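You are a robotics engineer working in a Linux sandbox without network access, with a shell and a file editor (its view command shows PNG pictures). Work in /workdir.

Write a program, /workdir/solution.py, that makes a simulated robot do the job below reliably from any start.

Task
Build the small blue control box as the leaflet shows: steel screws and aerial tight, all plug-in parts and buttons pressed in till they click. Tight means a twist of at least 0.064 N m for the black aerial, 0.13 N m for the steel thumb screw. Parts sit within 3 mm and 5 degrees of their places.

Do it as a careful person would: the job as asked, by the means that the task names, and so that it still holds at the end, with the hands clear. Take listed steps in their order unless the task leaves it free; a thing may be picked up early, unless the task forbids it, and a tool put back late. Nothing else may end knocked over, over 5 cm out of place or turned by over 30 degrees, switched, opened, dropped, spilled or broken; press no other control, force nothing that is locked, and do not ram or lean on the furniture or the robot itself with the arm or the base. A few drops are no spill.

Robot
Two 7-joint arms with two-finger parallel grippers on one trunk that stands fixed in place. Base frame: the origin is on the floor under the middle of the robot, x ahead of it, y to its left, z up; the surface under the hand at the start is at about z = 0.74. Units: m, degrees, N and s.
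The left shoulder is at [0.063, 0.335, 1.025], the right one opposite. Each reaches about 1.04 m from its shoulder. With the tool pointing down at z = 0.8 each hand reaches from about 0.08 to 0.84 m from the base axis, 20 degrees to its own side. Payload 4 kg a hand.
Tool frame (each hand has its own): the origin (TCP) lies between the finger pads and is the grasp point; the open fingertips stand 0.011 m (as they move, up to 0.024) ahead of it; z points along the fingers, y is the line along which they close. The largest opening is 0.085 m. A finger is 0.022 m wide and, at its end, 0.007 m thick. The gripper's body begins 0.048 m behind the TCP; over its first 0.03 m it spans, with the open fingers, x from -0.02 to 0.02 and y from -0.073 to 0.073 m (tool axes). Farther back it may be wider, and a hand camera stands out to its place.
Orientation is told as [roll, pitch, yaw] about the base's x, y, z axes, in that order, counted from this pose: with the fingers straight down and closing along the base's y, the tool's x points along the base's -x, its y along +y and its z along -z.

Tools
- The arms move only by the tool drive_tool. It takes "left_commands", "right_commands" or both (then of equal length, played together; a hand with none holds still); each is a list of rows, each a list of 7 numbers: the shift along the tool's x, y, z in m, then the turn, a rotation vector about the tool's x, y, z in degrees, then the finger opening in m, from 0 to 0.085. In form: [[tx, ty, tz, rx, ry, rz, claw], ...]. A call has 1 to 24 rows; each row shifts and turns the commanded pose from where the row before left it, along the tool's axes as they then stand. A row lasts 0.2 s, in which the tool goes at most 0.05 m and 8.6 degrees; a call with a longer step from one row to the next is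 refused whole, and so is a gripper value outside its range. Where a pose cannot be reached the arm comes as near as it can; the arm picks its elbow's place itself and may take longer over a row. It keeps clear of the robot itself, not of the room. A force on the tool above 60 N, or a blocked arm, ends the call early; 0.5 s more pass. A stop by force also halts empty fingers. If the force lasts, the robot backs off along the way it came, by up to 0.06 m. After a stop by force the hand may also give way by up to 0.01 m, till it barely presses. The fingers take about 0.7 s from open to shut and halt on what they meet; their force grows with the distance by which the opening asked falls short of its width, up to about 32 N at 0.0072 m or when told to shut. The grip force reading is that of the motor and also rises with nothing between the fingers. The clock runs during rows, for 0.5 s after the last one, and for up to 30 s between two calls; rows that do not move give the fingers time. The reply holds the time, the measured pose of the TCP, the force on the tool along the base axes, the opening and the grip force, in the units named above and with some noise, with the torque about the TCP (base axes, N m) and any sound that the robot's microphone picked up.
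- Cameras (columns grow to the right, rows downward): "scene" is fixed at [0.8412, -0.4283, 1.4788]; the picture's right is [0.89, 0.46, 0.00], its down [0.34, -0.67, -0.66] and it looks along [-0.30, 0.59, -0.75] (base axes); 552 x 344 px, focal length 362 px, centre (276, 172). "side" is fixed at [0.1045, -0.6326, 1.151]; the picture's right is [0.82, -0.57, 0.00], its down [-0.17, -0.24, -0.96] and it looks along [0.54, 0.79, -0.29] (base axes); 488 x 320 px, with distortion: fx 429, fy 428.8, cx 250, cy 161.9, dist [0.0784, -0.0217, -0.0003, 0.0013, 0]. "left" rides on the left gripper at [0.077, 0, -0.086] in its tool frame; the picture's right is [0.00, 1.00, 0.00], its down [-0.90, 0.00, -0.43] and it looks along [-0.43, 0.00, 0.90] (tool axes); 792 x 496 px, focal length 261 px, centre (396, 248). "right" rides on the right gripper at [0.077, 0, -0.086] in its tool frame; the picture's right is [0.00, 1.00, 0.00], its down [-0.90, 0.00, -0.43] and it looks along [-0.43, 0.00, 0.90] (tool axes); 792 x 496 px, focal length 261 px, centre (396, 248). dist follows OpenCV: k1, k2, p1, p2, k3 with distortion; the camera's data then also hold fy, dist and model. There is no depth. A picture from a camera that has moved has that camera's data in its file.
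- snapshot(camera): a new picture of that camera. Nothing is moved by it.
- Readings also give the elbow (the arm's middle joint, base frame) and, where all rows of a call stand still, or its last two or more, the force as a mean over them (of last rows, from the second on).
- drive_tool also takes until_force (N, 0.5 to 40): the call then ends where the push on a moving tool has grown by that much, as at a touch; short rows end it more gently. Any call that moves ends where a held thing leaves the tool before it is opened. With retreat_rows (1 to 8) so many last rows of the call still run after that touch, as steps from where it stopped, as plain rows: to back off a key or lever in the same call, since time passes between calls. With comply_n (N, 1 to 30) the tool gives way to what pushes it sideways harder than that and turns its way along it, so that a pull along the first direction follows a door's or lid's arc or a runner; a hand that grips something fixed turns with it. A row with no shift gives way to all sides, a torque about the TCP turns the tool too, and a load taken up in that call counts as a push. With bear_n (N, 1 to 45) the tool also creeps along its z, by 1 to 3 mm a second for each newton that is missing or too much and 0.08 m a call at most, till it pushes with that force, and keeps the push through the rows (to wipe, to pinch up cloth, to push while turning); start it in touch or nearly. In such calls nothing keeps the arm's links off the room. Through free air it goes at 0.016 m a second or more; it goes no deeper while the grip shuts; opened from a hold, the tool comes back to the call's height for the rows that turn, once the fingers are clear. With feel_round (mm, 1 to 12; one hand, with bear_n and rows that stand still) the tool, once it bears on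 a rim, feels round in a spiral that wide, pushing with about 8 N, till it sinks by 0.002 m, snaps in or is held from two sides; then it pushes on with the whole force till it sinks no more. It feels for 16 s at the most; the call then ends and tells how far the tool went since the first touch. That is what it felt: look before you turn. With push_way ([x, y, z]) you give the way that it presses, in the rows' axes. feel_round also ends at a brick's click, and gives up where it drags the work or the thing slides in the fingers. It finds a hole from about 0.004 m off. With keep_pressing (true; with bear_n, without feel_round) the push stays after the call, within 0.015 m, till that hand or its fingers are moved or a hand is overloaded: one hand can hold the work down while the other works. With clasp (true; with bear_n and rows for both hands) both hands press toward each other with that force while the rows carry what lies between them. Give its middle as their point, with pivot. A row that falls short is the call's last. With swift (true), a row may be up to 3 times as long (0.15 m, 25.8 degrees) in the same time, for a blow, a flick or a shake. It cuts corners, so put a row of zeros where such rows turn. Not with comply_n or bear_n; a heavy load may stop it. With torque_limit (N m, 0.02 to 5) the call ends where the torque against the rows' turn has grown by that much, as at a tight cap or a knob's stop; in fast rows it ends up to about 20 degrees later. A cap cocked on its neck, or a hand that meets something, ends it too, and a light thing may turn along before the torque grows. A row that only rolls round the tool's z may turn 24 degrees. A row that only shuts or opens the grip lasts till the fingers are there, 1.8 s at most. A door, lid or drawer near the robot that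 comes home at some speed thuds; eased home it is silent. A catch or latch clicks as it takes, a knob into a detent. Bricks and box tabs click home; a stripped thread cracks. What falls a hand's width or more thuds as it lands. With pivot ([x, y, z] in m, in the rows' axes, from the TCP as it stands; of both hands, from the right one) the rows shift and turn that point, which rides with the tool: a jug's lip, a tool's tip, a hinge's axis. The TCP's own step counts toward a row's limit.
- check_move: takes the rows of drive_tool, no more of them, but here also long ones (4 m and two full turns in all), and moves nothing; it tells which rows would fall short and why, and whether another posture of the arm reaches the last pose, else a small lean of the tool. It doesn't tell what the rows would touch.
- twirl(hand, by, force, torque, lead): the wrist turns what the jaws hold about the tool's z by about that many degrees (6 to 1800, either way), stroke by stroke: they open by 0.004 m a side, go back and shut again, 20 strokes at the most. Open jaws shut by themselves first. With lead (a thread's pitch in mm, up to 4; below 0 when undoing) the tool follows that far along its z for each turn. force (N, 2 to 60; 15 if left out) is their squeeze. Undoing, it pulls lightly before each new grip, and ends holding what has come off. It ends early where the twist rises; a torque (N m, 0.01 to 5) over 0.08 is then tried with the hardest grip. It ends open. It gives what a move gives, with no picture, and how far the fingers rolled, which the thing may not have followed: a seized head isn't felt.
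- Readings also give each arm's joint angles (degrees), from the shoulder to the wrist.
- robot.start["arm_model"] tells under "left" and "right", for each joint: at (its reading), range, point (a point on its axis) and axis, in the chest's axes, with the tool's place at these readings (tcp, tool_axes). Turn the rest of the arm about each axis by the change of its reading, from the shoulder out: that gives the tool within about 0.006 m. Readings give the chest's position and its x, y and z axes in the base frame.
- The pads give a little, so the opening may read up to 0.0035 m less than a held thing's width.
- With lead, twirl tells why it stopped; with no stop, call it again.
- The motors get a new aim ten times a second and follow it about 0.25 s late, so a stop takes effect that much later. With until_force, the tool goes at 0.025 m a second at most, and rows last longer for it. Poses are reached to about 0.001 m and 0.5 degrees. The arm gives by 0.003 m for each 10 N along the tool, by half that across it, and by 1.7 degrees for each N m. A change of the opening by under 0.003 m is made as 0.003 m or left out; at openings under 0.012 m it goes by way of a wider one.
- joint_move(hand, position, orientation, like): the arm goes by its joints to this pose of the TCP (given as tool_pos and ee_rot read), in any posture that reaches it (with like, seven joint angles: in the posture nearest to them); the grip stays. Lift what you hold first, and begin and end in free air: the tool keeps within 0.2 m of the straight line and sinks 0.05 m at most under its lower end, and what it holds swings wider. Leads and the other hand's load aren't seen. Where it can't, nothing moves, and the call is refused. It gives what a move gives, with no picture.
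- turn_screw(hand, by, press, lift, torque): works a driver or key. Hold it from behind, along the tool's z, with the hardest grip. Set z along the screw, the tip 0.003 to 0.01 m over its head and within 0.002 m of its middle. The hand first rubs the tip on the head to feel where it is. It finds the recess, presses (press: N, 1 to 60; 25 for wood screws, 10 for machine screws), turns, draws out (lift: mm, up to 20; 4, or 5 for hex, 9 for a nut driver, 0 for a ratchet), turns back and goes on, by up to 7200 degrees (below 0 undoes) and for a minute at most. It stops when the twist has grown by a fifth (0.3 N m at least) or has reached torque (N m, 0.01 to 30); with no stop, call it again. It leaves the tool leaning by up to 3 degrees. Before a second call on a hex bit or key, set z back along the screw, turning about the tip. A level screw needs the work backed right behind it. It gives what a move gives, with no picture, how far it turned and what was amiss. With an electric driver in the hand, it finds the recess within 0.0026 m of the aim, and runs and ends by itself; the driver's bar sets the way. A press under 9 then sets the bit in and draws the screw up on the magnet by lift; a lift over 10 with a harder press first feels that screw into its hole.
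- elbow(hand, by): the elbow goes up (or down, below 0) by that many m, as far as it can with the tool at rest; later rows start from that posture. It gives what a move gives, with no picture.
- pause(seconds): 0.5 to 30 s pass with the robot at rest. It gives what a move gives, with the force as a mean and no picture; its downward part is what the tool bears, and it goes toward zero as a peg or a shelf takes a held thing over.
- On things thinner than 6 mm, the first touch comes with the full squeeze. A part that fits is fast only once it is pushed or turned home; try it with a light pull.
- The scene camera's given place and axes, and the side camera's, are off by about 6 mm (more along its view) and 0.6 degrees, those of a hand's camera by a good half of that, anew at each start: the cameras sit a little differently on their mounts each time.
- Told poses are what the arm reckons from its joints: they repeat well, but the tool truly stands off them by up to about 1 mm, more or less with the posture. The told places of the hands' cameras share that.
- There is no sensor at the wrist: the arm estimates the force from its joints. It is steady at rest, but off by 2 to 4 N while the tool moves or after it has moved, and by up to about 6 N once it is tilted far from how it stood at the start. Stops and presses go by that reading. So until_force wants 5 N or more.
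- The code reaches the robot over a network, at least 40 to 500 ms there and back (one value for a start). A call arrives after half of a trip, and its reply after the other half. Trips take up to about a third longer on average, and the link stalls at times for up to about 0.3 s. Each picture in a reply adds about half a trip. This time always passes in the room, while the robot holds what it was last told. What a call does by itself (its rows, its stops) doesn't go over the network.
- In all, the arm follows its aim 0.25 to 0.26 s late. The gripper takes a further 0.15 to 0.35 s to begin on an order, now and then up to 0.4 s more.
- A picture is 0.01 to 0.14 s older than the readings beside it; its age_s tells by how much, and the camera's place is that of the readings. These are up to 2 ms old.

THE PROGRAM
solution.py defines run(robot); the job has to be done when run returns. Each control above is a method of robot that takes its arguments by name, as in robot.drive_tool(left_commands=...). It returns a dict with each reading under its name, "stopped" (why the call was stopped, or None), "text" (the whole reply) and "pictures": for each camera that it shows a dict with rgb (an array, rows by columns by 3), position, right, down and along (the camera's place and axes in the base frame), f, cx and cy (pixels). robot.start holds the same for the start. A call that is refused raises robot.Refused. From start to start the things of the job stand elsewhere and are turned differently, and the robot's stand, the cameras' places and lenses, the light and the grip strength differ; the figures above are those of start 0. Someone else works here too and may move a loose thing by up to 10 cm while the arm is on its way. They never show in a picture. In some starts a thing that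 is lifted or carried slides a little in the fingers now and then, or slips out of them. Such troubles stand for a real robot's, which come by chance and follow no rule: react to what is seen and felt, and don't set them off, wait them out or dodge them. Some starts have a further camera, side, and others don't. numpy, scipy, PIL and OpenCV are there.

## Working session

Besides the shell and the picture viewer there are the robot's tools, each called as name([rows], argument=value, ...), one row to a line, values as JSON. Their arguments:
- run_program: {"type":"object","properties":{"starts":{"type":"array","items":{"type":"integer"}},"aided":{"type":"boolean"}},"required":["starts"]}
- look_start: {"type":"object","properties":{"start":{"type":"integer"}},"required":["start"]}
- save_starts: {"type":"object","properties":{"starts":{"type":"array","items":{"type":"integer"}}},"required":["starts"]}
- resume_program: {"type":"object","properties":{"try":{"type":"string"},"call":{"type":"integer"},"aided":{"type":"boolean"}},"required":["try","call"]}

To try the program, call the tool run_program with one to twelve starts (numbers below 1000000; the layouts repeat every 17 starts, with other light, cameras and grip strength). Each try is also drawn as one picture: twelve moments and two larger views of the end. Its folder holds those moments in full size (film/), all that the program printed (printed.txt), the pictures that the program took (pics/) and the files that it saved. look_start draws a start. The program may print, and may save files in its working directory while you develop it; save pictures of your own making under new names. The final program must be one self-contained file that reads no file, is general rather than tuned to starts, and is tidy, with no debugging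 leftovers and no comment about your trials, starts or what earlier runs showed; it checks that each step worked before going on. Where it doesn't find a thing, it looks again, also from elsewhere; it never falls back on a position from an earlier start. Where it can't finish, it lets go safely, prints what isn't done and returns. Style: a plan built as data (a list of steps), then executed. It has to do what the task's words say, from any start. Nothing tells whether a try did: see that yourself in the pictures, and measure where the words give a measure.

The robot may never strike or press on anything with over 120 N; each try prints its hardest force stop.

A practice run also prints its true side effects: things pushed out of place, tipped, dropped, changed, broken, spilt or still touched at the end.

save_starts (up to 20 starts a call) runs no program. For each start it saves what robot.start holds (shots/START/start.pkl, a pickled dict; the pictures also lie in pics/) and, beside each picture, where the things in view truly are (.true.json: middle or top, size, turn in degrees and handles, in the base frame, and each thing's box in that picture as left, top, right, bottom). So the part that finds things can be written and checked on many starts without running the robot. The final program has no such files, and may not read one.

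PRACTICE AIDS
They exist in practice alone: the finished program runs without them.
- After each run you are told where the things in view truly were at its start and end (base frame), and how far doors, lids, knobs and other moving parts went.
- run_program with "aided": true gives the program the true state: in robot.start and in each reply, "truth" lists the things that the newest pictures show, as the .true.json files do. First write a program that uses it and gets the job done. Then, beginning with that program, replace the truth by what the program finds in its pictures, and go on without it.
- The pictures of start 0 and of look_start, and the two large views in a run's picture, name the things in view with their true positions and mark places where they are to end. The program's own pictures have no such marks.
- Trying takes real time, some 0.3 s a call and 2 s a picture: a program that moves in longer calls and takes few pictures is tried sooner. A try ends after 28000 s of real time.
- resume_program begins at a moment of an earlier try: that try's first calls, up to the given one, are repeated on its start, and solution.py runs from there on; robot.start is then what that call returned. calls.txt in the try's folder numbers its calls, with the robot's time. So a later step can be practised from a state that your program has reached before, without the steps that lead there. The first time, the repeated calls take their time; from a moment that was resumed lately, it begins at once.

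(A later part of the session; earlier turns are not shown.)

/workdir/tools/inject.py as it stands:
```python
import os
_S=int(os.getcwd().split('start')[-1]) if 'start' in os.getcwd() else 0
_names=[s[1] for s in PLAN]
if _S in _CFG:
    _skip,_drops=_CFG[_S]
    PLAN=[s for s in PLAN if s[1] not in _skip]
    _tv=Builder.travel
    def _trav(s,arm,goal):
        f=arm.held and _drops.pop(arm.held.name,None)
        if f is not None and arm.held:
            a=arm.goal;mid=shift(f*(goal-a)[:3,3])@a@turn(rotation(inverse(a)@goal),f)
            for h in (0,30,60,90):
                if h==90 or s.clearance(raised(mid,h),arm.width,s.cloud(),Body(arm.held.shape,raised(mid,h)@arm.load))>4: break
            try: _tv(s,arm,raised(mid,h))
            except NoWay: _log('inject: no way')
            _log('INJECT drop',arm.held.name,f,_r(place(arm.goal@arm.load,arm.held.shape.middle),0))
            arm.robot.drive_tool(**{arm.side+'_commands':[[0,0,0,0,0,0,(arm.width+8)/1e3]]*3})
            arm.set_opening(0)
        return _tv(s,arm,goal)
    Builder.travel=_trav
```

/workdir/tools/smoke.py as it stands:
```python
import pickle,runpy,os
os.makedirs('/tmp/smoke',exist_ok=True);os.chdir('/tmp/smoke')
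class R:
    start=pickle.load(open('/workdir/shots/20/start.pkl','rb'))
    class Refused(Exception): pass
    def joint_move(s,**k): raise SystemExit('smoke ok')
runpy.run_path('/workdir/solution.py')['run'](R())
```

```bash
cd /workdir; cat src/p_job.py src/z_main.py
```

```text
# ---------------------------------------------------------------- handling

SEEN, GLIMPSED = 0.35, 0.17
GLARE = 0.5
CLEAR = TABLE + 125
WIDE = (9, 6, 4, 2.5, 2, 1.5)
NUDGES = [0 * X, 0 * X, *1.3 * Drum.spokes(0, 1, 6)[[0, 3, 1, 4, 2, 5]]]


class Handler(Bench):
    """Takes things and puts them down, checking each action by sight and touch."""

    def __init__(self, robot):
        super().__init__(robot)
        self.move = None

    def measure(self, thing, view, load=None):
        """Fit the thing to a close view. It has to be about where it was taken to be, or swung round its load."""
        away = unit((thing.middle - view.eye) * (X + Y))
        guesses = [thing.nudged(np.r_[step * away, 0, 0, 0]) for step in (0, -4, 4)]
        for swing in turns(Z, -15, -10, -5, 5) if load else ():
            guesses.append(Body(thing.shape, shift(load.middle) @ swing @ shift(-load.middle) @ thing.pose))
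        score, body = best_of(guesses, [view], self.standing(thing) + [load] * bool(load), LEVEL, WIDE, GLARE)
        if score < SEEN:
            raise Lost(f'the {thing.name} is not where it was')
        self.note(thing, body.pose)

    def reach_for(self, move):
        """Measure the thing from above and bring the open fingers down round it."""
        arm, thing, hover = move.arm, move.thing, move.hover
        view = self.look_from(arm, drawn_back(thing.pose @ move.grasp, hover))
        self.measure(thing, view)
        if thing.shape is TILE:
            readings = [likeness(body, [view]) for body in quarter_turns(thing)]
            if readings[0] < max(readings) - 0.03:
                raise Lost('the marker points another way')
        tool = thing.pose @ move.grasp
        arm.set_opening(move.opening)
        arm.drive(drawn_back(tool, hover), rest=1)
        if arm.lower(tool, pace=5, force=8) > 2:
            raise Lost(f'the fingers met something beside the {thing.name}')
        arm.load, self.move = inverse(move.grasp), move

    def take(self, move):
        """Grip the thing, measure it in the fingers while it still rests at a known height, and lift it."""
        arm, thing, width = move.arm, move.thing, move.grip.width
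        self.reach_for(move)
        arm.set_opening(0)
        if not arm.grips(width):
            thing.misses += (thing.middle,)
            arm.set_opening(max(arm.gap, width) + SPARE)
            raise Lost(f'the fingers did not close on the {thing.name}')
        arm.held, arm.width, thing.handled = thing, width, True
        view = arm.look()
        gripped = fit(Body(thing.shape, view.hand.pose @ arm.load), [view], self.standing(), LEVEL / 10, (4, 2.5, 2, 1.5))
        arm.load = inverse(view.hand.pose) @ gripped.pose
        arm.rise(HOVER)

    def regard_load(self, view, utmost=10):
        """Measure how far the held thing has slid down, or a large one swivelled. Returns its body, if it is seen."""
        arm = self.move.arm
        pose = view.hand.pose @ arm.load
        guesses = [Body(arm.held.shape, raised(pose, -slide)) for slide in np.arange(0, utmost, 3.3)]
        swivel = np.array([0.3, 0.3, 0, 0, 0, 3]) * (arm.held.shape.size > LARGE)
        score, load = best_of(guesses, [view], [], np.r_[3 * Z, 0, 0, 0] + swivel, leniency=GLARE)
        if score < GLIMPSED:
            return None
        if load.pose[2, 3] < pose[2, 3] - 1.2 or abs(heading(load.pose @ inverse(pose))) > 0.6:
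            arm.load = inverse(view.hand.pose) @ load.pose
        return load

    def let_go(self, pose):
        """Leave the thing between the fingers at this pose and draw back."""
        move = self.move
        move.arm.held, move.thing.pose = None, pose
        move.arm.set_opening(move.opening)
        move.arm.drive(drawn_back(move.arm.goal, move.hover), pace=15)

    def put(self, target):
        """Set the held thing down on the table. Tells how much too high it touched."""
        arm = self.move.arm
        self.regard_load(self.look_from(arm, raised(target @ self.move.grasp, HOVER)))
        tool = target @ inverse(arm.load)
        if not arm.lower(raised(tool, 8), pace=5, force=8):
            arm.lower(raised(tool, -1.5), pace=1, force=6)
        height = arm.pose[2, 3] - tool[2, 3]
        if height > 28:
            raise Lost('the spot on the table is not free')
        self.let_go(target)
        return height

    def set_aside(self):
        """Put down what is held, however far it has slid: upright or on its side, else where it came from."""
        arm = self.move.arm
        height = np.ptp(Body(arm.held.shape, arm.goal @ arm.load).points[:, 2])
        arm.rise_to(CLEAR + height)
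        self.regard_load(arm.look(), height)
        move = self.move = replace(self.move, grasp=inverse(arm.load), wrist=arm.reading('joint angles')[6])
        planner = Planner(self, move.thing)
        way = planner.onto_table([move], UPRIGHT, 25) or cheapest(planner.onto_table([move], pose, 45) for pose in TOPPLED)
        self.put(way.target if way else move.thing.pose)

    def fetch(self, part):
        """Take the part so that it can go to its seat; by way of the table if it has to be turned or handed on."""
        for _ in range(5):
            if part.pose is None:
                raise Lost(f'the {part.name} is not to be seen')
            planner = Planner(self, part)
            move = planner.to_seat(part.pose)
            if move:
                return self.take(move)
            move = (planner.to_table(UPRIGHT, 20, suits=lambda pose: planner.to_seat(pose, plain=True))
                    or cheapest(planner.to_table(stance, 45, suits=planner.can_right) for stance in TOPPLED)
                    or planner.to_table(turn(rotation(part.pose)), 45))
            if not move:
                break
            self.take(move)
            self.put(move.target)
            part.last = move.target
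            self.hunt(part)
        raise NoWay(f'no hand can bring the {part.name} to its seat')

    def back_off(self):
        """Lift any hand that is down among the things, and empty it."""
        for arm in self.arms.values():
            arm.rise_to(CLEAR)
            if arm.held:
                self.set_aside()


# ---------------------------------------------------------------- building

class Builder(Handler):
    """Fits the parts, and checks each by touch, sound and sight."""

    def regard_host(self, part, view, body):
        """Measure the part's host if the body leaves enough of it in sight. Tells whether it does."""
        host = self.kit[part.seat.host]
        in_sight = view.sees(host.points, [body]).mean() > 0.3
        if in_sight:
            self.measure(host, view, body)
        return in_sight

    def regard(self, part):
        """Measure the held part and its host in one picture. Tells whether both were in sight."""
        view = self.move.arm.look()
        load = self.regard_load(view)
        if not load:
            raise Trouble(f'the {part.name} has shifted in the fingers')
        return self.regard_host(part, view, load)

    def bring(self, part):
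        """Hold the part over its seat, with both measured. Returns which way round it goes in."""
        self.fetch(part)
        arm, tool = self.move.arm, raised(self.move.target @ self.move.grasp, HOVER)
        way = inverse(self.seat_of(part)) @ self.move.target
        for back in (110, 60, 0) if part.shape.size > LARGE else (0, 60, 110):
            with suppress(NoWay):
                self.travel(arm, shift(-back * unit(tool[:3, 0] * (X + Y))) @ tool)
                if self.regard(part):
                    break
        self.travel(arm, raised(self.seat_of(part) @ way, HOVER) @ inverse(arm.load))
        return way

    def try_seat(self, part, way, nudge, force):
        """Lower the part into its seat, nudged aside, and press with the force. Tells how high it stays."""
        arm, rim = self.move.arm, part.seat.rim
        arm.drive(raised(self.seat_of(part) @ way, rim + 8) @ inverse(arm.load), pace=8)
        self.regard(part)
        tool = shift(nudge) @ self.seat_of(part) @ way @ inverse(arm.load)
        arm.drive(raised(tool, rim + 4), pace=4, rest=1)
        arm.lower(raised(tool, -1.5), pace=1, force=6)
        if force and not self.clicks:
            arm.press(force)
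        return arm.pose[2, 3] - tool[2, 3]

    def insert(self, part, force=0):
        """Leave the part in its seat, with a force till it clicks. If it stays high, where it sinks deepest."""
        way, heights = self.bring(part), []
        self.clicks.clear()
        for nudge in NUDGES:
            heights.append(self.try_seat(part, way, nudge, force))
            entered = heights[-1] < (part.seat.rim + part.seat.meets) / 2
            if self.clicks and force or entered and not (force and len(heights) < 3):
                break
        else:
            self.try_seat(part, way, NUDGES[np.argmin(heights)], force)
        self.let_go(raised(self.seat_of(part) @ way, 0 if self.clicks and force else part.seat.meets))

    def sits(self, part, pose, proud=0.0):
        """Whether the pose is that of the part in its seat, or proud of it by no more than so much."""
        if pose is None:
            return False
        offset = inverse(self.nearest_seat(part, pose)) @ pose
        aside = place(offset, part.shape.middle) - part.shape.middle
        return (np.linalg.norm(rotation(offset)[:3 - part.shape.round]) < (8 if proud else 4.5)
                and np.linalg.norm(aside[:2]) < 2 + part.shape.size / 50 and -3 < aside[2] < proud + 1.8)

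    def note_fitted(self, part):
        part.pose, part.fitted = self.nearest_seat(part, part.pose), True

    def confirm(self, part):
        """Look whether the part sits in its seat; in doubt, from all round."""
        view = self.look_from(self.move.arm, self.move.arm.goal)
        self.regard_host(part, view, part)
        part.pose = self.nearest_seat(part, part.pose)
        score, body = best_of([part], [view], self.standing(part), np.array([0.5, 0.5, 3, 1, 1, 1]), leniency=GLARE)
        if score < 0.5 or not self.sits(part, body.pose):
            part.last = part.pose
            score, body = self.find_near(part, part.middle)
            if score < LIKELY / 2 or not self.sits(part, body.pose):
                raise Trouble(f'the {part.name} does not sit in its place')
        self.note_fitted(part)

    def push_home(self, part):
        """Press on the part's top with the tips of the shut fingers."""
        arm, tool = Planner(self, part).onto_top()
        before = part.middle
        self.measure(part, self.look_from(arm, raised(tool, HOVER)))
        tool = shift(part.middle - before) @ tool
        arm.set_opening(0)
        arm.lower(raised(tool, 12), pace=5, force=8)
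        arm.lower(raised(tool, -1), pace=1, force=6)
        arm.press(32)
        arm.rise(45)

    def follow(self, part, view, proud):
        """Turning drags the part between the fingers, and with it all that is built. Note where to."""
        host, seat, hand = self.kit[part.seat.host], raised(self.seat_of(part), proud), view.hand.pose
        spots = [(hand[:3, 3] + step * hand[:3, 0] - seat[:3, 3]) * (X + Y) for step in range(-8, 9, 4)]
        score, body = best_of([Body(part.shape, shift(spot) @ seat) for spot in spots], [view], [], leniency=GLARE)
        if score > SEEN:
            self.note(host, shift(body.pose[:3, 3] - seat[:3, 3]) @ host.pose)
        part.pose = self.seat_of(part)

    def can_work_at(self, pose):
        """Whether, with the box at this pose, an upright hand can reach each seat and turn freely over the threads."""
        move = pose @ inverse(self.kit['box'].pose)
        for part in self.kit.values():
            if part.seat:
                spot = (move @ self.seat_of(part))[:3, 3]
                tools = [hand_pose(*spot[:2], spot[2] + z, yaw) for z in (30, 120) for yaw in (180, 90)]
                sweep = spot + (105 if part.shape in (SCREW, AERIAL) else 60) * Drum.spokes(1, 1, 16) + 105 * Z
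                if self.room.gap_to(sweep).min() < 3 or not any(
                        self.postures(arm, tools)[1].all() for arm in self.arms.values()):
                    return False
        return True

    # The steps of the plan.

    def set_out(self, box):
        if box.pose is None:
            raise Lost('the box is not to be seen')
        askew = np.abs(box.points - Body(BOX, shift(0, 0, TABLE)).points)[:, 2].max() > 2.5
        if askew or not self.can_work_at(box.pose):
            move = Planner(self, box).to_table(UPRIGHT, 14, box.middle[:2],
                                               suits=lambda pose: self.can_work_at(shift(8 * X) @ pose))
            if not move:
                raise NoWay('the box cannot be brought within reach')
            box.fitted = False
            self.take(move)
            if self.put(move.target) > 2.5:
                raise Trouble('the box came down on something')
            self.measure(box, self.look_from(move.arm, move.arm.goal))
        box.fitted = True

    def lay_in(self, part):
        if self.failures and not self.kit['board'].fitted:
            self.set_out(self.kit['box'])
        if self.sits(part, part.pose):
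            self.note_fitted(part)
        else:
            self.insert(part)
            self.confirm(part)

    def snap_in(self, part, force):
        stuck, part.stuck = part.stuck, False
        if not self.sits(part, part.pose, 0 if stuck else part.seat.meets):
            self.insert(part, force)
        if not self.clicks:
            self.push_home(part)
        if not self.clicks:
            part.stuck = True
            if part.fallen:
                part.pose = turned(part, HALF_TURNS)[1].pose
            raise Trouble(f'the {part.name} does not click')
        self.note_fitted(part)

    def screw_in(self, part, tight, firm):
        if not self.sits(part, part.pose, part.seat.meets):
            self.insert(part)
        self.reach_for(Planner(self, part).from_above(STROKE))
        arm, start, part.pose = self.move.arm, part.pose @ self.move.grasp, self.seat_of(part)
        start[2, 3] = (part.pose @ self.move.grasp)[2, 3] + 1.5

        def stroke(degrees, torque):
            arm.drive(start, pace=3)
            stopped = arm.twirl(degrees, torque)
            self.follow(part, arm.look(), 0 if stopped else part.seat.meets / 2)
            start[:2, 3] = part.pose[:2, 3]
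            return stopped

        done = any(stroke(STROKE, 0.045) and stroke(50, tight) for _ in range(30))
        if done:
            stroke(30, firm)
        self.let_go(part.pose)
        if not done:
            raise Trouble(f'the {part.name} did not come tight')
        self.confirm(part)

    def carry_out(self, action, name, *efforts):
        """Try a step until it works, looking everything over after each failure. Tells whether it did."""
        part = self.kit[name]
        self.clicks.clear()
        for self.failures in range(12):
            try:
                if self.failures or not self.room:
                    self.back_off()
                    self.survey()
                sought = part if self.shell.fitted else self.shell
                if self.failures > 1 or self.failures and (sought.handled or sought.pose is None):
                    self.hunt(sought)
                    self.room.note_clutter(self.views, self.standing())
                action(self, part, *efforts)
                return True
            except Trouble as trouble:
                print(f'{name}: {trouble}')
        return False

    def withdraw(self):
        """Empty the hands and take them clear."""
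        for _ in range(3):
            with suppress(Trouble):
                self.back_off()
                for side, arm in self.arms.items():
                    self.travel(arm, PARKS[side])
                return


# ---------------------------------------------------------------- the job

PLAN = [
    (Builder.set_out, 'box'),
    (Builder.lay_in, 'board'),
    (Builder.snap_in, 'relay', 22),
    (Builder.snap_in, 'card', 16),
    (Builder.snap_in, 'battery', 20),
    (Builder.lay_in, 'lid'),
    (Builder.screw_in, 'first screw', 0.145, 0.19),
    (Builder.screw_in, 'second screw', 0.145, 0.19),
    (Builder.snap_in, 'tile', 24),
    (Builder.snap_in, 'green button', 16),
    (Builder.snap_in, 'white button', 16),
    (Builder.snap_in, 'black button', 16),
    (Builder.snap_in, 'mushroom', 16),
    (Builder.screw_in, 'aerial', 0.085, 0.11),
]


def run(robot):
    builder = Builder(robot)
    for index, step in enumerate(PLAN):
        if not builder.carry_out(*step):
            print('Not done:', ', '.join(step[1] for step in PLAN[index:]))
            break
    builder.withdraw()
```

```bash
cd /workdir; cat src/l_arm.py; cat > /tmp/cfg.py <<'EOF'
_late=['first screw','second screw','tile','green button','white button','black button','mushroom','aerial']
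_CFG={121:(_late[2:],{}),
142:(_late[:2],{'board':1.0,'lid':1.0,'tile':1.0,'aerial':1.0}),
145:(_late[2:7],{'first screw':0.9,'second screw':0.6,'aerial':0.95}),
137:(_late[:2],{'card':0.95,'white button':.95,'mushroom':0.9}),
136:(_late[:2],{'battery':0.97,'tile':.97,'aerial':1.0}),
148:(_late[2:7],{'relay':.93,'second screw':1.0,'aerial':.85})}
EOF
cat tools/tail_log.py /tmp/cfg.py tools/inject.py > /tmp/tail_drop.py; python3 tools/build.py /tmp/tail_drop.py; python3 tools/smoke.py 2>&1 | tail -2
```

```text
class Arm:
    """One arm with its hand and camera. It keeps track of the pose it was sent to and of what it holds."""

    def __init__(self, robot, side, clicks):
        self.robot, self.side, self.reply, self.clicks = robot, side, robot.start, clicks
        self.chain = Chain(robot.start, side)
        self.mount = calibrate(robot.start['pictures'][side])
        self.goal, self.opening = self.pose, OPEN
        self.held, self.load, self.width = None, None, 0.0

    def reading(self, name):
        return np.array(self.reply[f'{self.side}_{name}'])

    @property
    def pose(self):
        pose = shift(1000 * self.reading('tool_pos'))
        pose[:3, :3] = Rotation.from_euler('xyz', self.reading('ee_rot'), degrees=True).as_matrix()
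        return pose @ DOWN

    @property
    def gap(self):
        return 1000 * self.reading('finger_gap')

    def call(self, control, **arguments):
        try:
            self.reply = getattr(self.robot, control)(**arguments)
        except self.robot.Refused as refusal:
            raise NoWay(f'the {self.side} arm refused a move: {refusal}') from None
        if self.reply['stopped'] or 'out of reach' in self.reply['text']:
            self.goal = self.pose
        text = self.reply['text']
        self.clicks += re.findall('^heard.*(snap|click)', text, re.MULTILINE)
        if self.held and (not self.grips(self.width) or 'left the tool' in text):
            self.take_loss()
        return text

    def grips(self, width):
        return width - min(4, width / 2) < self.gap < width + 2.5

    def take_loss(self):
        """The load has slid. It is gone, unless the fingers have caught it by a thinner part."""
        thing, self.held = self.held, None
        self.call('pause', seconds=1.5)
        if self.gap > 1.5:
            self.held, self.width = thing, float(self.gap)
            raise Trouble(f'the {thing.name} slid far in the fingers')
        body = Body(thing.shape, self.pose @ self.load)
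        thing.pose, thing.last, thing.fallen = None, raised(body.pose, TABLE - body.points[:, 2].min()), True
        raise Lost(f'the {thing.name} slipped out of the fingers')

    def rows(self, rows, **options):
        commands = [[*map(float, row), self.opening / 1000] for row in rows]
        return self.call('drive_tool', **{self.side + '_commands': commands}, **options)

    def drive(self, goal, pace=30.0, rest=0, **options):
        """Go straight to the goal, so many millimetres a row, and stand for some rows. Tells whether it got there."""
        change = inverse(self.goal) @ goal
        spin = rotation(change)
        count = int(np.clip(np.ceil(max(distance(self.goal, goal) / pace, np.linalg.norm(spin) / 6)), 1, 24 - rest))
        rows = [np.r_[change[:3, 3] @ turn(spin, k / count)[:3, :3] / 1000, spin] / count for k in range(count)]
        self.goal = goal
        self.rows(rows + [np.zeros(6)] * rest, **options)
        return self.goal is goal

    def rise(self, height):
        self.drive(raised(self.goal, height), pace=15)

    def rise_to(self, level):
        self.rise(max(0, level - self.goal[2, 3]))

    def lower(self, goal, pace, force):
        """Go down to the goal or to a touch that is felt twice. Tells the height that is left."""
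        left = np.inf
        while not self.drive(goal, pace, until_force=force):
            before, left = left, self.pose[2, 3] - goal[2, 3]
            if before - left < 1.5:
                return left
        return 0.0

    def swing(self, goal, posture):
        """Go to the goal by the joints."""
        orientation = Rotation.from_matrix((goal @ DOWN)[:3, :3]).as_euler('xyz', degrees=True)
        self.goal = goal
        try:
            self.call('joint_move', hand=self.side, position=(goal[:3, 3] / 1000).tolist(),
                      orientation=orientation.tolist(), like=posture.tolist())
        finally:
            if distance(self.pose, goal) > 10:
                self.goal = self.pose
        if self.goal is not goal:
            raise Trouble(f'the {self.side} arm was stopped on its way')

    def set_opening(self, opening):
        self.opening = min(opening, OPEN)
        self.rows([np.zeros(6)])

    def press(self, force):
        """Bear down with this force. A click may come as it eases."""
        self.rows([np.zeros(6)] * 5, bear_n=force, push_way=(-Z @ self.goal[:3, :3]).tolist())
        self.goal = self.pose
        if not self.clicks:
            self.drive(raised(self.goal, 0.5), rest=2)

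    def twirl(self, degrees, torque):
        """Turn what is between the fingers clockwise. Tells whether the twist rose to the torque."""
        text = self.call('twirl', hand=self.side, by=degrees, force=15, torque=torque, lead=0.3)
        self.goal, self.opening = self.pose, float(self.gap)
        if self.gap < 5:
            raise Lost('there is nothing between the fingers to turn')
        return 'rose to the torque' in text

    def look(self):
        self.call('pause', seconds=0.5)
        picture = self.robot.snapshot(camera=self.side)['pictures'][self.side]
        tool = shift(self.pose[:3, 3])
        axes = Rotation.from_matrix(np.transpose([picture['right'], picture['down'], picture['along']]))
        tool[:3, :3] = axes.as_matrix() @ MOUNT[:3, :3].T
        gap = self.width if self.held else self.gap
        return View(picture, tool @ self.mount, Body(fingers(round(float(gap))), tool))
2042 lines
    f=getattr(s.r,k)
AttributeError: 'R' object has no attribute 'drive_tool'
```

run_program(starts=[121,142,145,137,136,148], aided=true)

```text
start 121: the program ran to its end; ended at 1213 s after 426 calls; force stops 0; side effects: none; picture: runs/047_start121/film.png
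truly, at the start (base frame, m): blue control box middle [0.674, 0.165, 0.762], turned -94.0 degrees; circuit board middle [0.513, 0.162, 0.75], turned -65.0 degrees; blue box lid middle [0.711, -0.026, 0.756], turned -80.0 degrees; orange relay middle [0.523, 0.263, 0.753], turned -112.0 degrees; radio card middle [0.733, 0.379, 0.759], turned -101.0 degrees; battery pack middle [0.794, 0.165, 0.754], turned -26.0 degrees; steel thumb screw middle [0.582, 0.471, 0.752], turned -127.0 degrees; steel thumb screw middle [0.554, 0.388, 0.752], turned -83.0 degrees; marker tile middle [0.609, -0.123, 0.747], turned -133.0 degrees; green run button middle [0.555, -0.013, 0.747], turned 30.0 degrees; white home button middle [0.786, 0.221, 0.747], turned 98.0 degrees; black grip button middle [0.767, -0.165, 0.747], turned -34.0 degrees; red stop mushroom middle [0.475, -0.127, 0.754], turned -11.0 degrees; black aerial middle [0.759, 0.29, 0.791], turned -101.0 degrees; board rest middle [0.58, 0.325, 0.746], turned -90.0 degrees; small parts holder middle [0.748, 0.348, 0.751], turned -101.0 degrees
truly, at the end (base frame, m): blue control box middle [0.668, 0.171, 0.762], turned -94.0 degrees; circuit board middle [0.663, 0.156, 0.762], turned -94.0 degrees; blue box lid middle [0.668, 0.171, 0.794], turned -94.0 degrees; orange relay middle [0.653, 0.131, 0.77], turned -94.0 degrees; radio card middle [0.688, 0.158, 0.769], turned -94.0 degrees; battery pack middle [0.677, 0.223, 0.76], turned -94.0 degrees; steel thumb screw middle [0.706, 0.099, 0.79], turned -144.0 degrees; steel thumb screw middle [0.629, 0.244, 0.79], turned -133.0 degrees; marker tile middle [0.609, -0.123, 0.747], turned -133.0 degrees; green run button middle [0.555, -0.013, 0.747], turned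 30.0 degrees; white home button middle [0.786, 0.221, 0.747], turned 98.0 degrees; black grip button middle [0.767, -0.165, 0.747], turned -34.0 degrees; red stop mushroom middle [0.475, -0.127, 0.754], turned -11.0 degrees; black aerial middle [0.759, 0.29, 0.791], turned -101.0 degrees; marker plate middle [0.545, -0.402, 0.774], turned -90.0 degrees; marker plate holder middle [0.545, -0.402, 0.747], turned -90.0 degrees

start 142: the program ran to its end; ended at 1982 s after 959 calls; force stops 0; side effects: none; picture: runs/047_start142/film.png
truly, at the start (base frame, m): blue control box middle [0.402, 0.055, 0.762], turned -92.0 degrees; circuit board middle [0.465, 0.357, 0.75], turned -91.0 degrees; blue box lid middle [0.598, -0.229, 0.756], turned 1.0 degrees; orange relay middle [0.546, -0.044, 0.753], turned -79.0 degrees; radio card middle [0.673, 0.293, 0.759], turned -93.0 degrees; battery pack middle [0.591, 0.065, 0.754], turned -23.0 degrees; steel thumb screw middle [0.512, 0.155, 0.752], turned -95.0 degrees; steel thumb screw middle [0.462, 0.257, 0.752], turned 145.0 degrees; marker tile middle [0.601, 0.24, 0.747], turned 176.0 degrees; green run button middle [0.38, -0.197, 0.747], turned -139.0 degrees; white home button middle [0.441, -0.105, 0.747], turned 42.0 degrees; black grip button middle [0.575, -0.139, 0.747], turned 157.0 degrees; red stop mushroom middle [0.708, -0.039, 0.754], turned 158.0 degrees; black aerial middle [0.71, 0.208, 0.791], turned -93.0 degrees; board rest middle [0.53, 0.225, 0.746], turned -90.0 degrees; brass pinion middle [0.525, -0.345, 0.75], turned -90.0 degrees
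truly, at the end (base frame, m): blue control box middle [0.402, 0.056, 0.762], turned -92.0 degrees; circuit board middle [0.397, 0.039, 0.762], turned -92.0 degrees; blue box lid middle [0.572, 0.077, 0.756], turned 26.0 degrees; orange relay middle [0.388, 0.015, 0.77], turned -92.0 degrees; radio card middle [0.422, 0.042, 0.769], turned -92.0 degrees; battery pack middle [0.41, 0.107, 0.76], turned -92.0 degrees; steel thumb screw middle [0.526, 0.161, 0.747], turned -80.0 degrees; steel thumb screw middle [0.462, 0.257, 0.752], turned 145.0 degrees; marker tile middle [0.598, 0.107, 0.758], turned 26.0 degrees; green run button middle [0.555, 0.038, 0.762], turned 7.0 degrees; white home button middle [0.595, 0.057, 0.762], turned 173.0 degrees; black grip button middle [0.634, 0.075, 0.762], turned -57.0 degrees; red stop mushroom middle [0.56, 0.091, 0.778], turned -71.0 degrees; black aerial middle [0.502, 0.083, 0.793], turned -156.0 degrees; marker plate middle [0.495, -0.502, 0.774], turned -90.0 degrees; gripper motor middle [0.525, -0.42, 0.764], turned -82.0 degrees
board: the board slipped out of the fingers
lid: the lid slipped out of the fingers
tile: the tile slipped out of the fingers
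aerial: the aerial slid far in the fingers
aerial: the spot on the table is not free
aerial: the spot on the table is not free
aerial: the spot on the table is not free
aerial: the spot on the table is not free
aerial: the lid is not where it was
aerial: the lid is not where it was
aerial: the spot on the table is not free
aerial: the lid is not where it was
aerial: the lid is not where it was
aerial: the spot on the table is not free
aerial: the lid is not where it was
Not done: aerial

start 145: the program ran to its end; ended at 2131 s after 791 calls; force stops 0; side effects: none; picture: runs/047_start145/film.png
truly, at the start (base frame, m): blue control box middle [0.567, 0.075, 0.762], turned -174.0 degrees; circuit board middle [0.729, 0.008, 0.75], turned 14.0 degrees; blue box lid middle [0.675, -0.161, 0.756], turned -101.0 degrees; orange relay middle [0.464, 0.181, 0.753], turned -16.0 degrees; radio card middle [0.692, 0.243, 0.759], turned -87.0 degrees; battery pack middle [0.607, 0.341, 0.754], turned 3.0 degrees; steel thumb screw middle [0.683, 0.096, 0.752], turned 27.0 degrees; steel thumb screw middle [0.642, 0.191, 0.752], turned -90.0 degrees; marker tile middle [0.417, 0.053, 0.747], turned 134.0 degrees; green run button middle [0.731, 0.108, 0.747], turned -128.0 degrees; white home button middle [0.488, -0.096, 0.747], turned -161.0 degrees; black grip button middle [0.506, -0.169, 0.747], turned 37.0 degrees; red stop mushroom middle [0.562, -0.149, 0.754], turned -5.0 degrees; black aerial middle [0.739, 0.163, 0.791], turned -87.0 degrees; board rest middle [0.53, 0.225, 0.746], turned -90.0 degrees; small parts holder middle [0.714, 0.216, 0.751], turned -87.0 degrees
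truly, at the end (base frame, m): blue control box middle [0.561, 0.089, 0.762], turned -178.0 degrees; circuit board middle [0.544, 0.093, 0.762], turned -178.0 degrees; blue box lid middle [0.561, 0.089, 0.794], turned -178.0 degrees; orange relay middle [0.519, 0.1, 0.77], turned 1.0 degrees; radio card middle [0.549, 0.068, 0.769], turned -179.0 degrees; battery pack middle [0.613, 0.085, 0.76], turned 1.0 degrees; steel thumb screw middle [0.493, 0.043, 0.79], turned -31.0 degrees; steel thumb screw middle [0.628, 0.135, 0.79], turned -128.0 degrees; marker tile middle [0.417, 0.053, 0.747], turned 134.0 degrees; green run button middle [0.731, 0.108, 0.747], turned -128.0 degrees; white home button middle [0.488, -0.096, 0.747], turned -161.0 degrees; black grip button middle [0.506, -0.169, 0.747], turned 37.0 degrees; red stop mushroom middle [0.562, -0.149, 0.754], turned -5.0 degrees; black aerial middle [0.622, 0.055, 0.829], turned -123.0 degrees; marker plate middle [0.495, -0.502, 0.774], turned -90.0 degrees; gripper motor middle [0.525, -0.42, 0.764], turned -82.0 degrees
first screw: the first screw slipped out of the fingers
second screw: the second screw slipped out of the fingers
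aerial: the aerial slid far in the fingers

start 137: the program ran to its end; ended at 2193 s after 956 calls; force stops 0; side effects: none; picture: runs/047_start137/film.png
truly, at the start (base frame, m): blue control box middle [0.605, 0.06, 0.762], turned -90.0 degrees; circuit board middle [0.529, 0.217, 0.762], turned 23.0 degrees; blue box lid middle [0.426, 0.027, 0.756], turned -8.0 degrees; orange relay middle [0.421, 0.245, 0.753], turned -136.0 degrees; radio card middle [0.659, 0.277, 0.759], turned -93.0 degrees; battery pack middle [0.793, 0.343, 0.754], turned -57.0 degrees; steel thumb screw middle [0.733, -0.005, 0.752], turned 22.0 degrees; steel thumb screw middle [0.756, 0.187, 0.752], turned 105.0 degrees; marker tile middle [0.714, 0.061, 0.747], turned -78.0 degrees; green run button middle [0.728, 0.12, 0.747], turned 91.0 degrees; white home button middle [0.687, -0.076, 0.747], turned -66.0 degrees; black grip button middle [0.505, -0.151, 0.747], turned 5.0 degrees; red stop mushroom middle [0.416, -0.114, 0.754], turned -26.0 degrees; black aerial middle [0.696, 0.192, 0.791], turned -93.0 degrees; board rest middle [0.5, 0.232, 0.746], turned -113.0 degrees; brass pinion middle [0.525, -0.345, 0.75], turned -90.0 degrees
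truly, at the end (base frame, m): blue control box middle [0.607, 0.06, 0.762], turned -90.0 degrees; circuit board middle [0.603, 0.044, 0.762], turned -90.0 degrees; blue box lid middle [0.607, 0.059, 0.794], turned -90.0 degrees; orange relay middle [0.595, 0.019, 0.77], turned -90.0 degrees; radio card middle [0.628, 0.048, 0.77], turned 90.0 degrees; battery pack middle [0.613, 0.112, 0.76], turned -90.0 degrees; steel thumb screw middle [0.733, -0.005, 0.752], turned 22.0 degrees; steel thumb screw middle [0.756, 0.187, 0.752], turned 105.0 degrees; marker tile middle [0.623, 0.022, 0.796], turned -90.0 degrees; green run button middle [0.579, 0.092, 0.8], turned 91.0 degrees; white home button middle [0.579, 0.048, 0.8], turned 57.0 degrees; black grip button middle [0.579, 0.004, 0.8], turned 19.0 degrees; red stop mushroom middle [0.625, 0.063, 0.816], turned -83.0 degrees; black aerial middle [0.643, 0.119, 0.829], turned -87.0 degrees; marker plate middle [0.495, -0.502, 0.774], turned -90.0 degrees; gripper motor middle [0.525, -0.42, 0.764], turned -82.0 degrees
card: the card slipped out of the fingers
white button: the white button slipped out of the fingers
white button: the white button does not click
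white button: the right arm has no clear way
mushroom: the mushroom slipped out of the fingers

start 136: the program ran to its end; ended at 2003 s after 981 calls; force stops 0; side effects: cb aerial is still touched; picture: runs/047_start136/film.png
truly, at the start (base frame, m): blue control box middle [0.6, 0.059, 0.762], turned -88.0 degrees; circuit board middle [0.435, 0.255, 0.75], turned 138.0 degrees; blue box lid middle [0.622, -0.136, 0.756], turned -91.0 degrees; orange relay middle [0.408, 0.013, 0.753], turned -117.0 degrees; radio card middle [0.694, 0.285, 0.759], turned -95.0 degrees; battery pack middle [0.455, 0.112, 0.754], turned -77.0 degrees; steel thumb screw middle [0.522, 0.33, 0.752], turned -149.0 degrees; steel thumb screw middle [0.633, 0.369, 0.752], turned 15.0 degrees; marker tile middle [0.737, 0.082, 0.747], turned -90.0 degrees; green run button middle [0.515, -0.066, 0.747], turned -106.0 degrees; white home button middle [0.695, -0.023, 0.747], turned -151.0 degrees; black grip button middle [0.459, 0.172, 0.747], turned -23.0 degrees; red stop mushroom middle [0.495, 0.015, 0.754], turned -73.0 degrees; black aerial middle [0.729, 0.199, 0.791], turned -95.0 degrees; brass pinion middle [0.525, -0.345, 0.75], turned -90.0 degrees; toothed jaw middle [0.601, -0.357, 0.773], turned -85.0 degrees
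truly, at the end (base frame, m): blue control box middle [0.628, 0.061, 0.762], turned -77.0 degrees; circuit board middle [0.627, 0.045, 0.762], turned -77.0 degrees; blue box lid middle [0.438, 0.066, 0.756], turned -105.0 degrees; orange relay middle [0.625, 0.019, 0.77], turned -77.0 degrees; radio card middle [0.649, 0.054, 0.77], turned -78.0 degrees; battery pack middle [0.622, 0.113, 0.76], turned -77.0 degrees; steel thumb screw middle [0.522, 0.33, 0.752], turned -149.0 degrees; steel thumb screw middle [0.633, 0.369, 0.752], turned 15.0 degrees; marker tile middle [0.444, 0.026, 0.758], turned -105.0 degrees; green run button middle [0.419, 0.104, 0.762], turned -121.0 degrees; white home button middle [0.408, 0.061, 0.762], turned -151.0 degrees; black grip button middle [0.396, 0.019, 0.762], turned -53.0 degrees; red stop mushroom middle [0.456, 0.065, 0.778], turned -88.0 degrees; black aerial middle [0.442, 0.062, 0.83], turned -22.0 degrees; board rest middle [0.53, 0.225, 0.746], turned -90.0 degrees; marker plate middle [0.495, -0.502, 0.774], turned -90.0 degrees
board: the board is not where it was
battery: the battery slipped out of the fingers
battery: the fingers met something beside the battery
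battery: the fingers met something beside the battery
tile: the tile slipped out of the fingers
aerial: the aerial slid far in the fingers
aerial: the lid is not where it was
aerial: the lid is not where it was
aerial: the lid is not where it was
aerial: the spot on the table is not free
aerial: the spot on the table is not free
aerial: the spot on the table is not free
aerial: the spot on the table is not free
aerial: the spot on the table is not free
aerial: the spot on the table is not free
aerial: the spot on the table is not free
aerial: the spot on the table is not free
Not done: aerial

start 148: the program ran to its end; ended at 2559 s after 1037 calls; force stops 0; side effects: none; picture: runs/047_start148/film.png
truly, at the start (base frame, m): blue control box middle [0.636, 0.088, 0.762], turned 168.0 degrees; circuit board middle [0.546, 0.349, 0.761], turned 82.0 degrees; blue box lid middle [0.711, -0.064, 0.756], turned 173.0 degrees; orange relay middle [0.433, 0.379, 0.753], turned -124.0 degrees; radio card middle [0.756, 0.293, 0.759], turned -97.0 degrees; battery pack middle [0.692, 0.351, 0.754], turned 11.0 degrees; steel thumb screw middle [0.745, 0.481, 0.752], turned 65.0 degrees; steel thumb screw middle [0.633, 0.428, 0.752], turned 149.0 degrees; marker tile middle [0.529, -0.066, 0.747], turned 151.0 degrees; green run button middle [0.5, 0.01, 0.747], turned 114.0 degrees; white home button middle [0.719, -0.166, 0.747], turned 99.0 degrees; black grip button middle [0.571, -0.114, 0.747], turned 74.0 degrees; red stop mushroom middle [0.585, 0.203, 0.754], turned -172.0 degrees; black aerial middle [0.788, 0.205, 0.791], turned -97.0 degrees; board rest middle [0.585, 0.332, 0.746], turned -91.0 degrees; small parts holder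 middle [0.773, 0.263, 0.751], turned -97.0 degrees
truly, at the end (base frame, m): blue control box middle [0.669, 0.117, 0.762], turned -156.0 degrees; circuit board middle [0.652, 0.115, 0.762], turned -156.0 degrees; blue box lid middle [0.711, -0.064, 0.756], turned 173.0 degrees; orange relay middle [0.596, 0.128, 0.761], turned 24.0 degrees; radio card middle [0.756, 0.293, 0.759], turned -97.0 degrees; battery pack middle [0.692, 0.351, 0.754], turned 11.0 degrees; steel thumb screw middle [0.745, 0.481, 0.752], turned 65.0 degrees; steel thumb screw middle [0.633, 0.428, 0.752], turned 149.0 degrees; marker tile middle [0.529, -0.066, 0.747], turned 151.0 degrees; green run button middle [0.5, 0.01, 0.747], turned 114.0 degrees; white home button middle [0.719, -0.166, 0.747], turned 99.0 degrees; black grip button middle [0.571, -0.114, 0.747], turned 74.0 degrees; red stop mushroom middle [0.585, 0.203, 0.754], turned -172.0 degrees; black aerial middle [0.788, 0.205, 0.791], turned -97.0 degrees; marker plate middle [0.545, -0.402, 0.774], turned -90.0 degrees; marker plate holder middle [0.545, -0.402, 0.747], turned -90.0 degrees
relay: the relay slipped out of the fingers
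relay: the fingers did not close on the relay
relay: the relay slipped out of the fingers
relay: no hand can bring the relay to its seat
relay: the fingers did not close on the relay
relay: no hand can bring the relay to its seat
relay: no hand can bring the relay to its seat
relay: no hand can bring the relay to its seat
relay: no hand can bring the relay to its seat
relay: no hand can bring the relay to its seat
relay: no hand can bring the relay to its seat
relay: no hand can bring the relay to its seat
Not done: relay, card, battery, lid, first screw, second screw, aerial
```

```bash
cd /workdir; grep -n -A45 'STEP aerial' runs/047_start142/log.txt | cut -c1-220 | head -70
```

```text
133:[470 997] STEP aerial
134-[470 997]  take aerial left w 15 lean 0 at (709 208 792) cost 3.8
135-[474 1007]   measure aerial 0.76 err(-0.2 0.5 0.0 0.0) tilt 0
136-[481 1018]   gap 15.0 force 40
137-[482 1022] INJECT drop aerial 1.0 (440 115 889)
138-[485 1027] TROUBLE in insert the aerial slid far in the fingers score 0.76
139-[485 1027] PRINT aerial: the aerial slid far in the fingers
140-[486 1028]   set aside
141-[489 1031]   load (0.4 -0.1 -56.7) (0.0 0.0 -0.0) gap 9.2 0.54 err(-0.7 0.6 0.3 0.0) tilt 1
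142-[489 1031]   put at (500 60 740) tilt 0
143-[492 1034]   load (0.0 0.0 0.0) (0.0 0.0 -0.0) gap 9.2 0.52 err(0.2 0.7 0.5 0.0) tilt 1
144-[493 1036]     drive_tool {'until_force': 8} z 882.0 gap 9.2 F (0.1 0.2 -1.9) | stopped in row 4: 
145-[494 1037]     drive_tool {'until_force': 8} z 879.8 gap 9.2 F (0.4 -0.7 -1.9) | stopped in row 4: 
146-[495 1038]     drive_tool {'until_force': 8} z 878.3 gap 9.2 F (0.3 -0.7 -0.7) | stopped in row 3: 
147-[496 1040]     drive_tool {'until_force': 8} z 876.6 gap 9.2 F (0.3 -0.1 -1.1) | stopped in row 3: 
148-[497 1041]     drive_tool {'until_force': 8} z 876.3 gap 9.2 F (0.1 0.8 -0.9) | stopped in row 3: 
149-[497 1041] TROUBLE in put the spot on the table is not free score 0.53
150-[497 1041] PRINT aerial: the spot on the table is not free
151-[498 1042]   set aside
152-[501 1044]   load (0.0 0.0 0.0) (0.0 0.0 -0.0) gap 9.2 0.08 err(10.9 -1.4 -2.0 0.0) tilt 22
153-[501 1044]   put at (500 60 740) tilt 0
154-[504 1048]   load (0.0 0.0 0.0) (0.0 0.0 -0.0) gap 9.2 0.10 err(10.4 1.4 -1.5 0.0) tilt 20
155-[505 1050]     drive_tool {'until_force': 8} z 874.4 gap 9.2 F (-1.6 1.7 0.7) | stopped in row 6: 
156-[506 1051]     drive_tool {'until_force': 8} z 874.3 gap 9.2 F (-1.5 1.6 0.3) | stopped in row 3: 
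157-[506 1051] TROUBLE in put the spot on the table is not free score 0.10
158-[506 1051] PRINT aerial: the spot on the table is not free
159-[507 1052]   set aside
160-[510 1055]   load (0.0 0.0 -2.5) (-0.0 0.0 0.0) gap 9.2 0.18 err(7.2 0.2 -2.0 0.0) tilt 14
161-[510 1055]   put at (500 60 740) tilt 0
162-[513 1058]   load (0.0 -0.0 0.0) (0.0 -0.0 -0.0) gap 9.2 0.17 err(7.0 -0.0 -2.8 0.0) tilt 14
163-[514 1061]     drive_tool {'until_force': 8} z 874.4 gap 9.2 F (0.1 0.9 0.7) | stopped in row 6: 
164-[515 1062]     drive_tool {'until_force': 8} z 874.4 gap 9.2 F (0.0 0.8 0.9) | stopped in row 3: 
165-[515 1062] TROUBLE in put the spot on the table is not free score 0.18
166-[515 1062] PRINT aerial: the spot on the table is not free
167-[516 1063]   set aside
168-[519 1065]   load (0.0 -0.0 0.0) (0.0 -0.0 -0.0) gap 9.2 0.18 err(6.8 0.9 -2.6 0.0) tilt 14
169-[519 1065]   put at (500 60 740) tilt 0
170-[522 1069]   load (0.0 -0.0 0.0) (0.0 -0.0 -0.0) gap 9.2 0.16 err(7.2 -1.3 -2.7 0.0) tilt 14
171-[523 1071]     drive_tool {'until_force': 8} z 874.7 gap 9.2 F (-0.7 -0.2 -1.2) | stopped in row 6: 
172-[524 1072]     drive_tool {'until_force': 8} z 874.2 gap 9.2 F (-0.8 -0.2 0.3) | stopped in row 3: 
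173-[524 1072] TROUBLE in put the spot on the table is not free score 0.16
174-[524 1072] PRINT aerial: the spot on the table is not free
175-[525 1073]   set aside
176-[528 1076]   load (0.0 -0.0 0.0) (0.0 -0.0 -0.0) gap 9.2 0.15 err(6.2 -1.3 -2.4 0.0) tilt 14
177-[528 1076]   put at (500 60 740) tilt 0
178-[531 1079]   load (0.0 -0.0 0.0) (0.0 -0.0 -0.0) gap 9.2 0.16 err(6.9 -1.4 -2.8 0.0) tilt 14
```

```bash
cd /workdir; grep -n -A30 'STEP aerial' runs/047_start136/log.txt | cut -c1-220 | head -40; echo; grep -n -A60 'STEP relay' runs/047_start148/log.txt | cut -c1-200 | head -64
```

```text
167:[616 1294] STEP aerial
168-[616 1294]  take aerial left w 15 lean 0 at (729 199 792) cost 3.9
169-[620 1300]   measure aerial 0.71 err(-0.2 0.6 0.0 0.0) tilt 0
170-[627 1312]   gap 15.0 force 38
171-[628 1314] INJECT drop aerial 1.0 (634 119 888)
172-[631 1320] TROUBLE in insert the aerial slid far in the fingers score 0.71
173-[631 1320] PRINT aerial: the aerial slid far in the fingers
174-[632 1321]   set aside
175-[635 1324]   load (0.8 -0.3 -55.8) (-0.0 0.0 -0.0) gap 9.2 0.54 err(-0.0 -0.5 1.3 0.0) tilt 1
176-[635 1324]   put at (452 60 740) tilt 0
177-[638 1329]   load (-0.0 -0.0 -0.0) (0.0 -0.0 -0.0) gap 9.2 0.49 err(-0.7 -0.1 1.3 0.0) tilt 1
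178-[639 1333]     drive_tool {'until_force': 8} z 845.2 gap 9.2 F (-2.3 -0.1 1.1) | stopped in row 11: 
179-[640 1334]     drive_tool {'until_force': 8} z 845.2 gap 9.2 F (-1.8 0.5 0.6) | stopped in row 2: 
180-[640 1334]   let go, height 17.3
181-[683 1392] stock: missing ['aerial']
182-[683 1392]  hunt aerial
183-[696 1440]   near (452 60 778) 0.84 ('(452 61 794)', 'tilt 0', 'err(0.3 0.6 0.8 0.0) tilt 0')
184-[696 1440]  take aerial left w 15 lean 20 at (452 61 794) cost 7.9
185-[699 1477]   measure aerial 0.73 err(0.7 1.0 0.8 0.0) tilt 0
186-[706 1490]   gap 13.9 force 38
187-[709 1494]   load (1.0 0.6 -3.9) (-0.0 -0.0 -0.0) gap 13.9 0.60 err(10.3 6.6 0.4 0.0) tilt 22
188-[709 1494] TROUBLE in measure the lid is not where it was score 0.29
189-[709 1494] PRINT aerial: the lid is not where it was
190-[710 1496]   set aside
191-[713 1499]   load (1.0 0.6 -3.9) (-0.0 -0.0 -0.0) gap 13.9 0.52 err(11.7 7.6 1.6 0.0) tilt 24
192-[713 1499]   put at (452 108 740) tilt 0
193-[716 1507]   load (0.0 0.0 -1.5) (0.0 0.0 0.0) gap 14.3 0.38 err(3.6 8.1 -2.5 0.0) tilt 12
194-[717 1509]     drive_tool {'until_force': 8} z 821.5 gap 15.0 F (-1.6 0.3 2.5) | stopped in row 6: 
195-[718 1511]     drive_tool {'until_force': 8} z 817.2 gap 15.0 F (-2.7 1.0 2.9) | stopped in row 4: 
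196-[719 1512]     drive_tool {'until_force': 8} z 813.6 gap 14.3 F (-2.3 0.3 4.2) | stopped in row 4: 
197-[720 1514]     drive_tool {'until_force': 8} z 810.3 gap 14.3 F (-1.3 1.1 2.5) | stopped in row 3: 

15:[65 108] STEP relay
16-[65 108]  take relay left w 22.0 lean 0 at (433 380 753) cost 4.2
17-[68 113]   measure relay 0.64 err(-0.4 0.4 0.0 -0.1) tilt 0
18-[75 123]   gap 22.0 force 28
19-[76 126] INJECT drop relay 0.93 (586 127 829)
20-[79 131] TROUBLE in insert the relay slipped out of the fingers score 0.64
21-[79 131] PRINT relay: the relay slipped out of the fingers
22-[120 175] stock: missing ['relay', 'first screw']
23-[120 175]  hunt relay
24-[133 223]   near (586 127 753) 0.42 ('(581 135 769)', 'tilt 45', 'err(0.1 0.2 0.9 -1.2) tilt 45')
25-[133 223]  take relay left w 22.0 lean 20 at (581 135 769) cost 28.1
26-[136 240]   measure relay 0.66 err(0.2 -0.1 0.9 3.0) tilt 45
27-[141 251] TROUBLE in take the fingers did not close on the relay score 0.66
28-[141 251] PRINT relay: the fingers did not close on the relay
29-[182 298] stock: missing ['relay']
30-[182 298]  hunt relay
31-[195 351]   near (581 135 769) 0.30 ('(577 124 769)', 'tilt 36', 'err(0.2 0.2 1.4 0.3) tilt 38')
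32-[195 351]  take relay right w 16.0 lean 20 at (577 124 769) cost 29.6
33-[199 375]   measure relay 0.76 err(-0.7 1.1 1.4 1.3) tilt 38
34-[202 381]     drive_tool {'until_force': 8} z 801.0 gap 26.5 F (-0.2 -1.8 3.1) | stopped in row 12: 
35-[207 386]     drive_tool {} z 830.7 gap 0.0 F (0.7 -1.0 0.4) | stopped in row 3: the held thing left the tool
36-[208 388] TROUBLE in take the relay slipped out of the fingers score 0.76
37-[208 388] PRINT relay: the relay slipped out of the fingers
38-[249 435] stock: missing ['relay']
39-[249 435]  hunt relay
40-[262 483]   near (575 124 758) 0.34 ('(587 120 769)', 'tilt 43', 'err(-0.6 -0.0 1.1 -1.3) tilt 44')
41-[262 483] TROUBLE in insert no hand can bring the relay to its seat score 0.54
42-[262 483] PRINT relay: no hand can bring the relay to its seat
43-[302 542] stock: missing ['relay', 'first screw']
44-[302 542]  hunt relay
45-[315 593]   near (587 120 769) 0.34 ('(587 120 769)', 'tilt 43', 'err(-0.6 -0.1 1.3 -1.0) tilt 44')
46-[315 593]  take relay left w 16.0 lean 40 at (587 120 769) cost 62.0
47-[318 612]   measure relay 0.68 err(-0.8 -0.0 1.3 -0.7) tilt 44
48-[321 618]     drive_tool {'until_force': 8} z 801.1 gap 26.0 F (-0.6 0.6 2.2) | stopped in row 12: 
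49-[324 621] TROUBLE in take the fingers did not close on the relay score 0.68
50-[324 621] PRINT relay: the fingers did not close on the relay
51-[365 669] stock: missing ['relay']
52-[365 669]  hunt relay
53-[378 717]   near (587 120 769) 0.21 ('(599 131 757)', 'tilt 88', 'err(2.6 2.5 1.9 -16.3) tilt 133')
54-[390 757]   near (626 112 770) 0.21 ('(599 131 757)', 'tilt 90', 'err(3.1 3.1 2.7 -27.5) tilt 133')
55-[402 806]   near (598 131 760) 0.16 ('(600 130 757)', 'tilt 90', 'err(3.7 2.5 2.6 44.1) tilt 133')
56-[415 855]   near (575 -242 752) -0.04 ('(583 112 761)', 'tilt 65', 'err(-13.2 -16.1 1.9 67.7) tilt 133')
57-[427 885]   near (777 -106 739) 0.01 ('(774 -113 751)', 'tilt 90', 'err(178.0 -241.0 -6.0 57.6) tilt 133')
58-[427 885] TROUBLE in insert no hand can bring the relay to its seat score 0.49
59-[427 885] PRINT relay: no hand can bring the relay to its seat
60-[467 944] stock: missing ['relay']
61-[467 944]  hunt relay
62-[480 994]   near (599 131 757) 0.21 ('(599 131 757)', 'tilt 90', 'err(3.5 3.1 3.3 -27.6) tilt 133')
63-[492 1039]   near (602 129 759) 0.23 ('(596 128 760)', 'tilt 137', 'err(0.3 -0.0 -0.7 2.0) tilt 133')
64-[505 1088]   near (575 -240 752) 0.01 ('(599 131 757)', 'tilt 90', 'err(3.1 3.1 -0.3 0.9) tilt 133')
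65-[517 1120]   near (763 -112 747) 0.01 ('(599 131 757)', 'tilt 90', 'err(3.1 3.1 -0.3 0.9) tilt 133')
66-[517 1120] TROUBLE in insert no hand can bring the relay to its seat score 0.55
67-[517 1120] PRINT relay: no hand can bring the relay to its seat
68-[557 1180] stock: missing ['relay', 'first screw']
69-[557 1180]  hunt relay
70-[570 1227]   near (596 128 760) 0.24 ('(596 128 761)', 'tilt 130', 'err(0.3 -0.0 0.0 1.3) tilt 133')
71-[582 1266]   near (626 112 770) 0.26 ('(596 128 761)', 'tilt 129', 'err(0.2 0.1 0.2 1.1) tilt 133')
72-[594 1312]   near (601 131 760) 0.26 ('(596 128 761)', 'tilt 130', 'err(0.2 0.2 0.4 1.5) tilt 133')
73-[607 1360]   near (575 -245 746) -0.07 ('(596 128 760)', 'tilt 137', 'err(0.3 -0.0 -0.7 2.0) tilt 133')
74-[619 1387]   near (777 -97 743) 0.05 ('(777 -98 751)', 'tilt 90', 'err(180.8 -226.4 -6.0 57.0) tilt 133')
75-[619 1387] TROUBLE in insert no hand can bring the relay to its seat score 0.41
```

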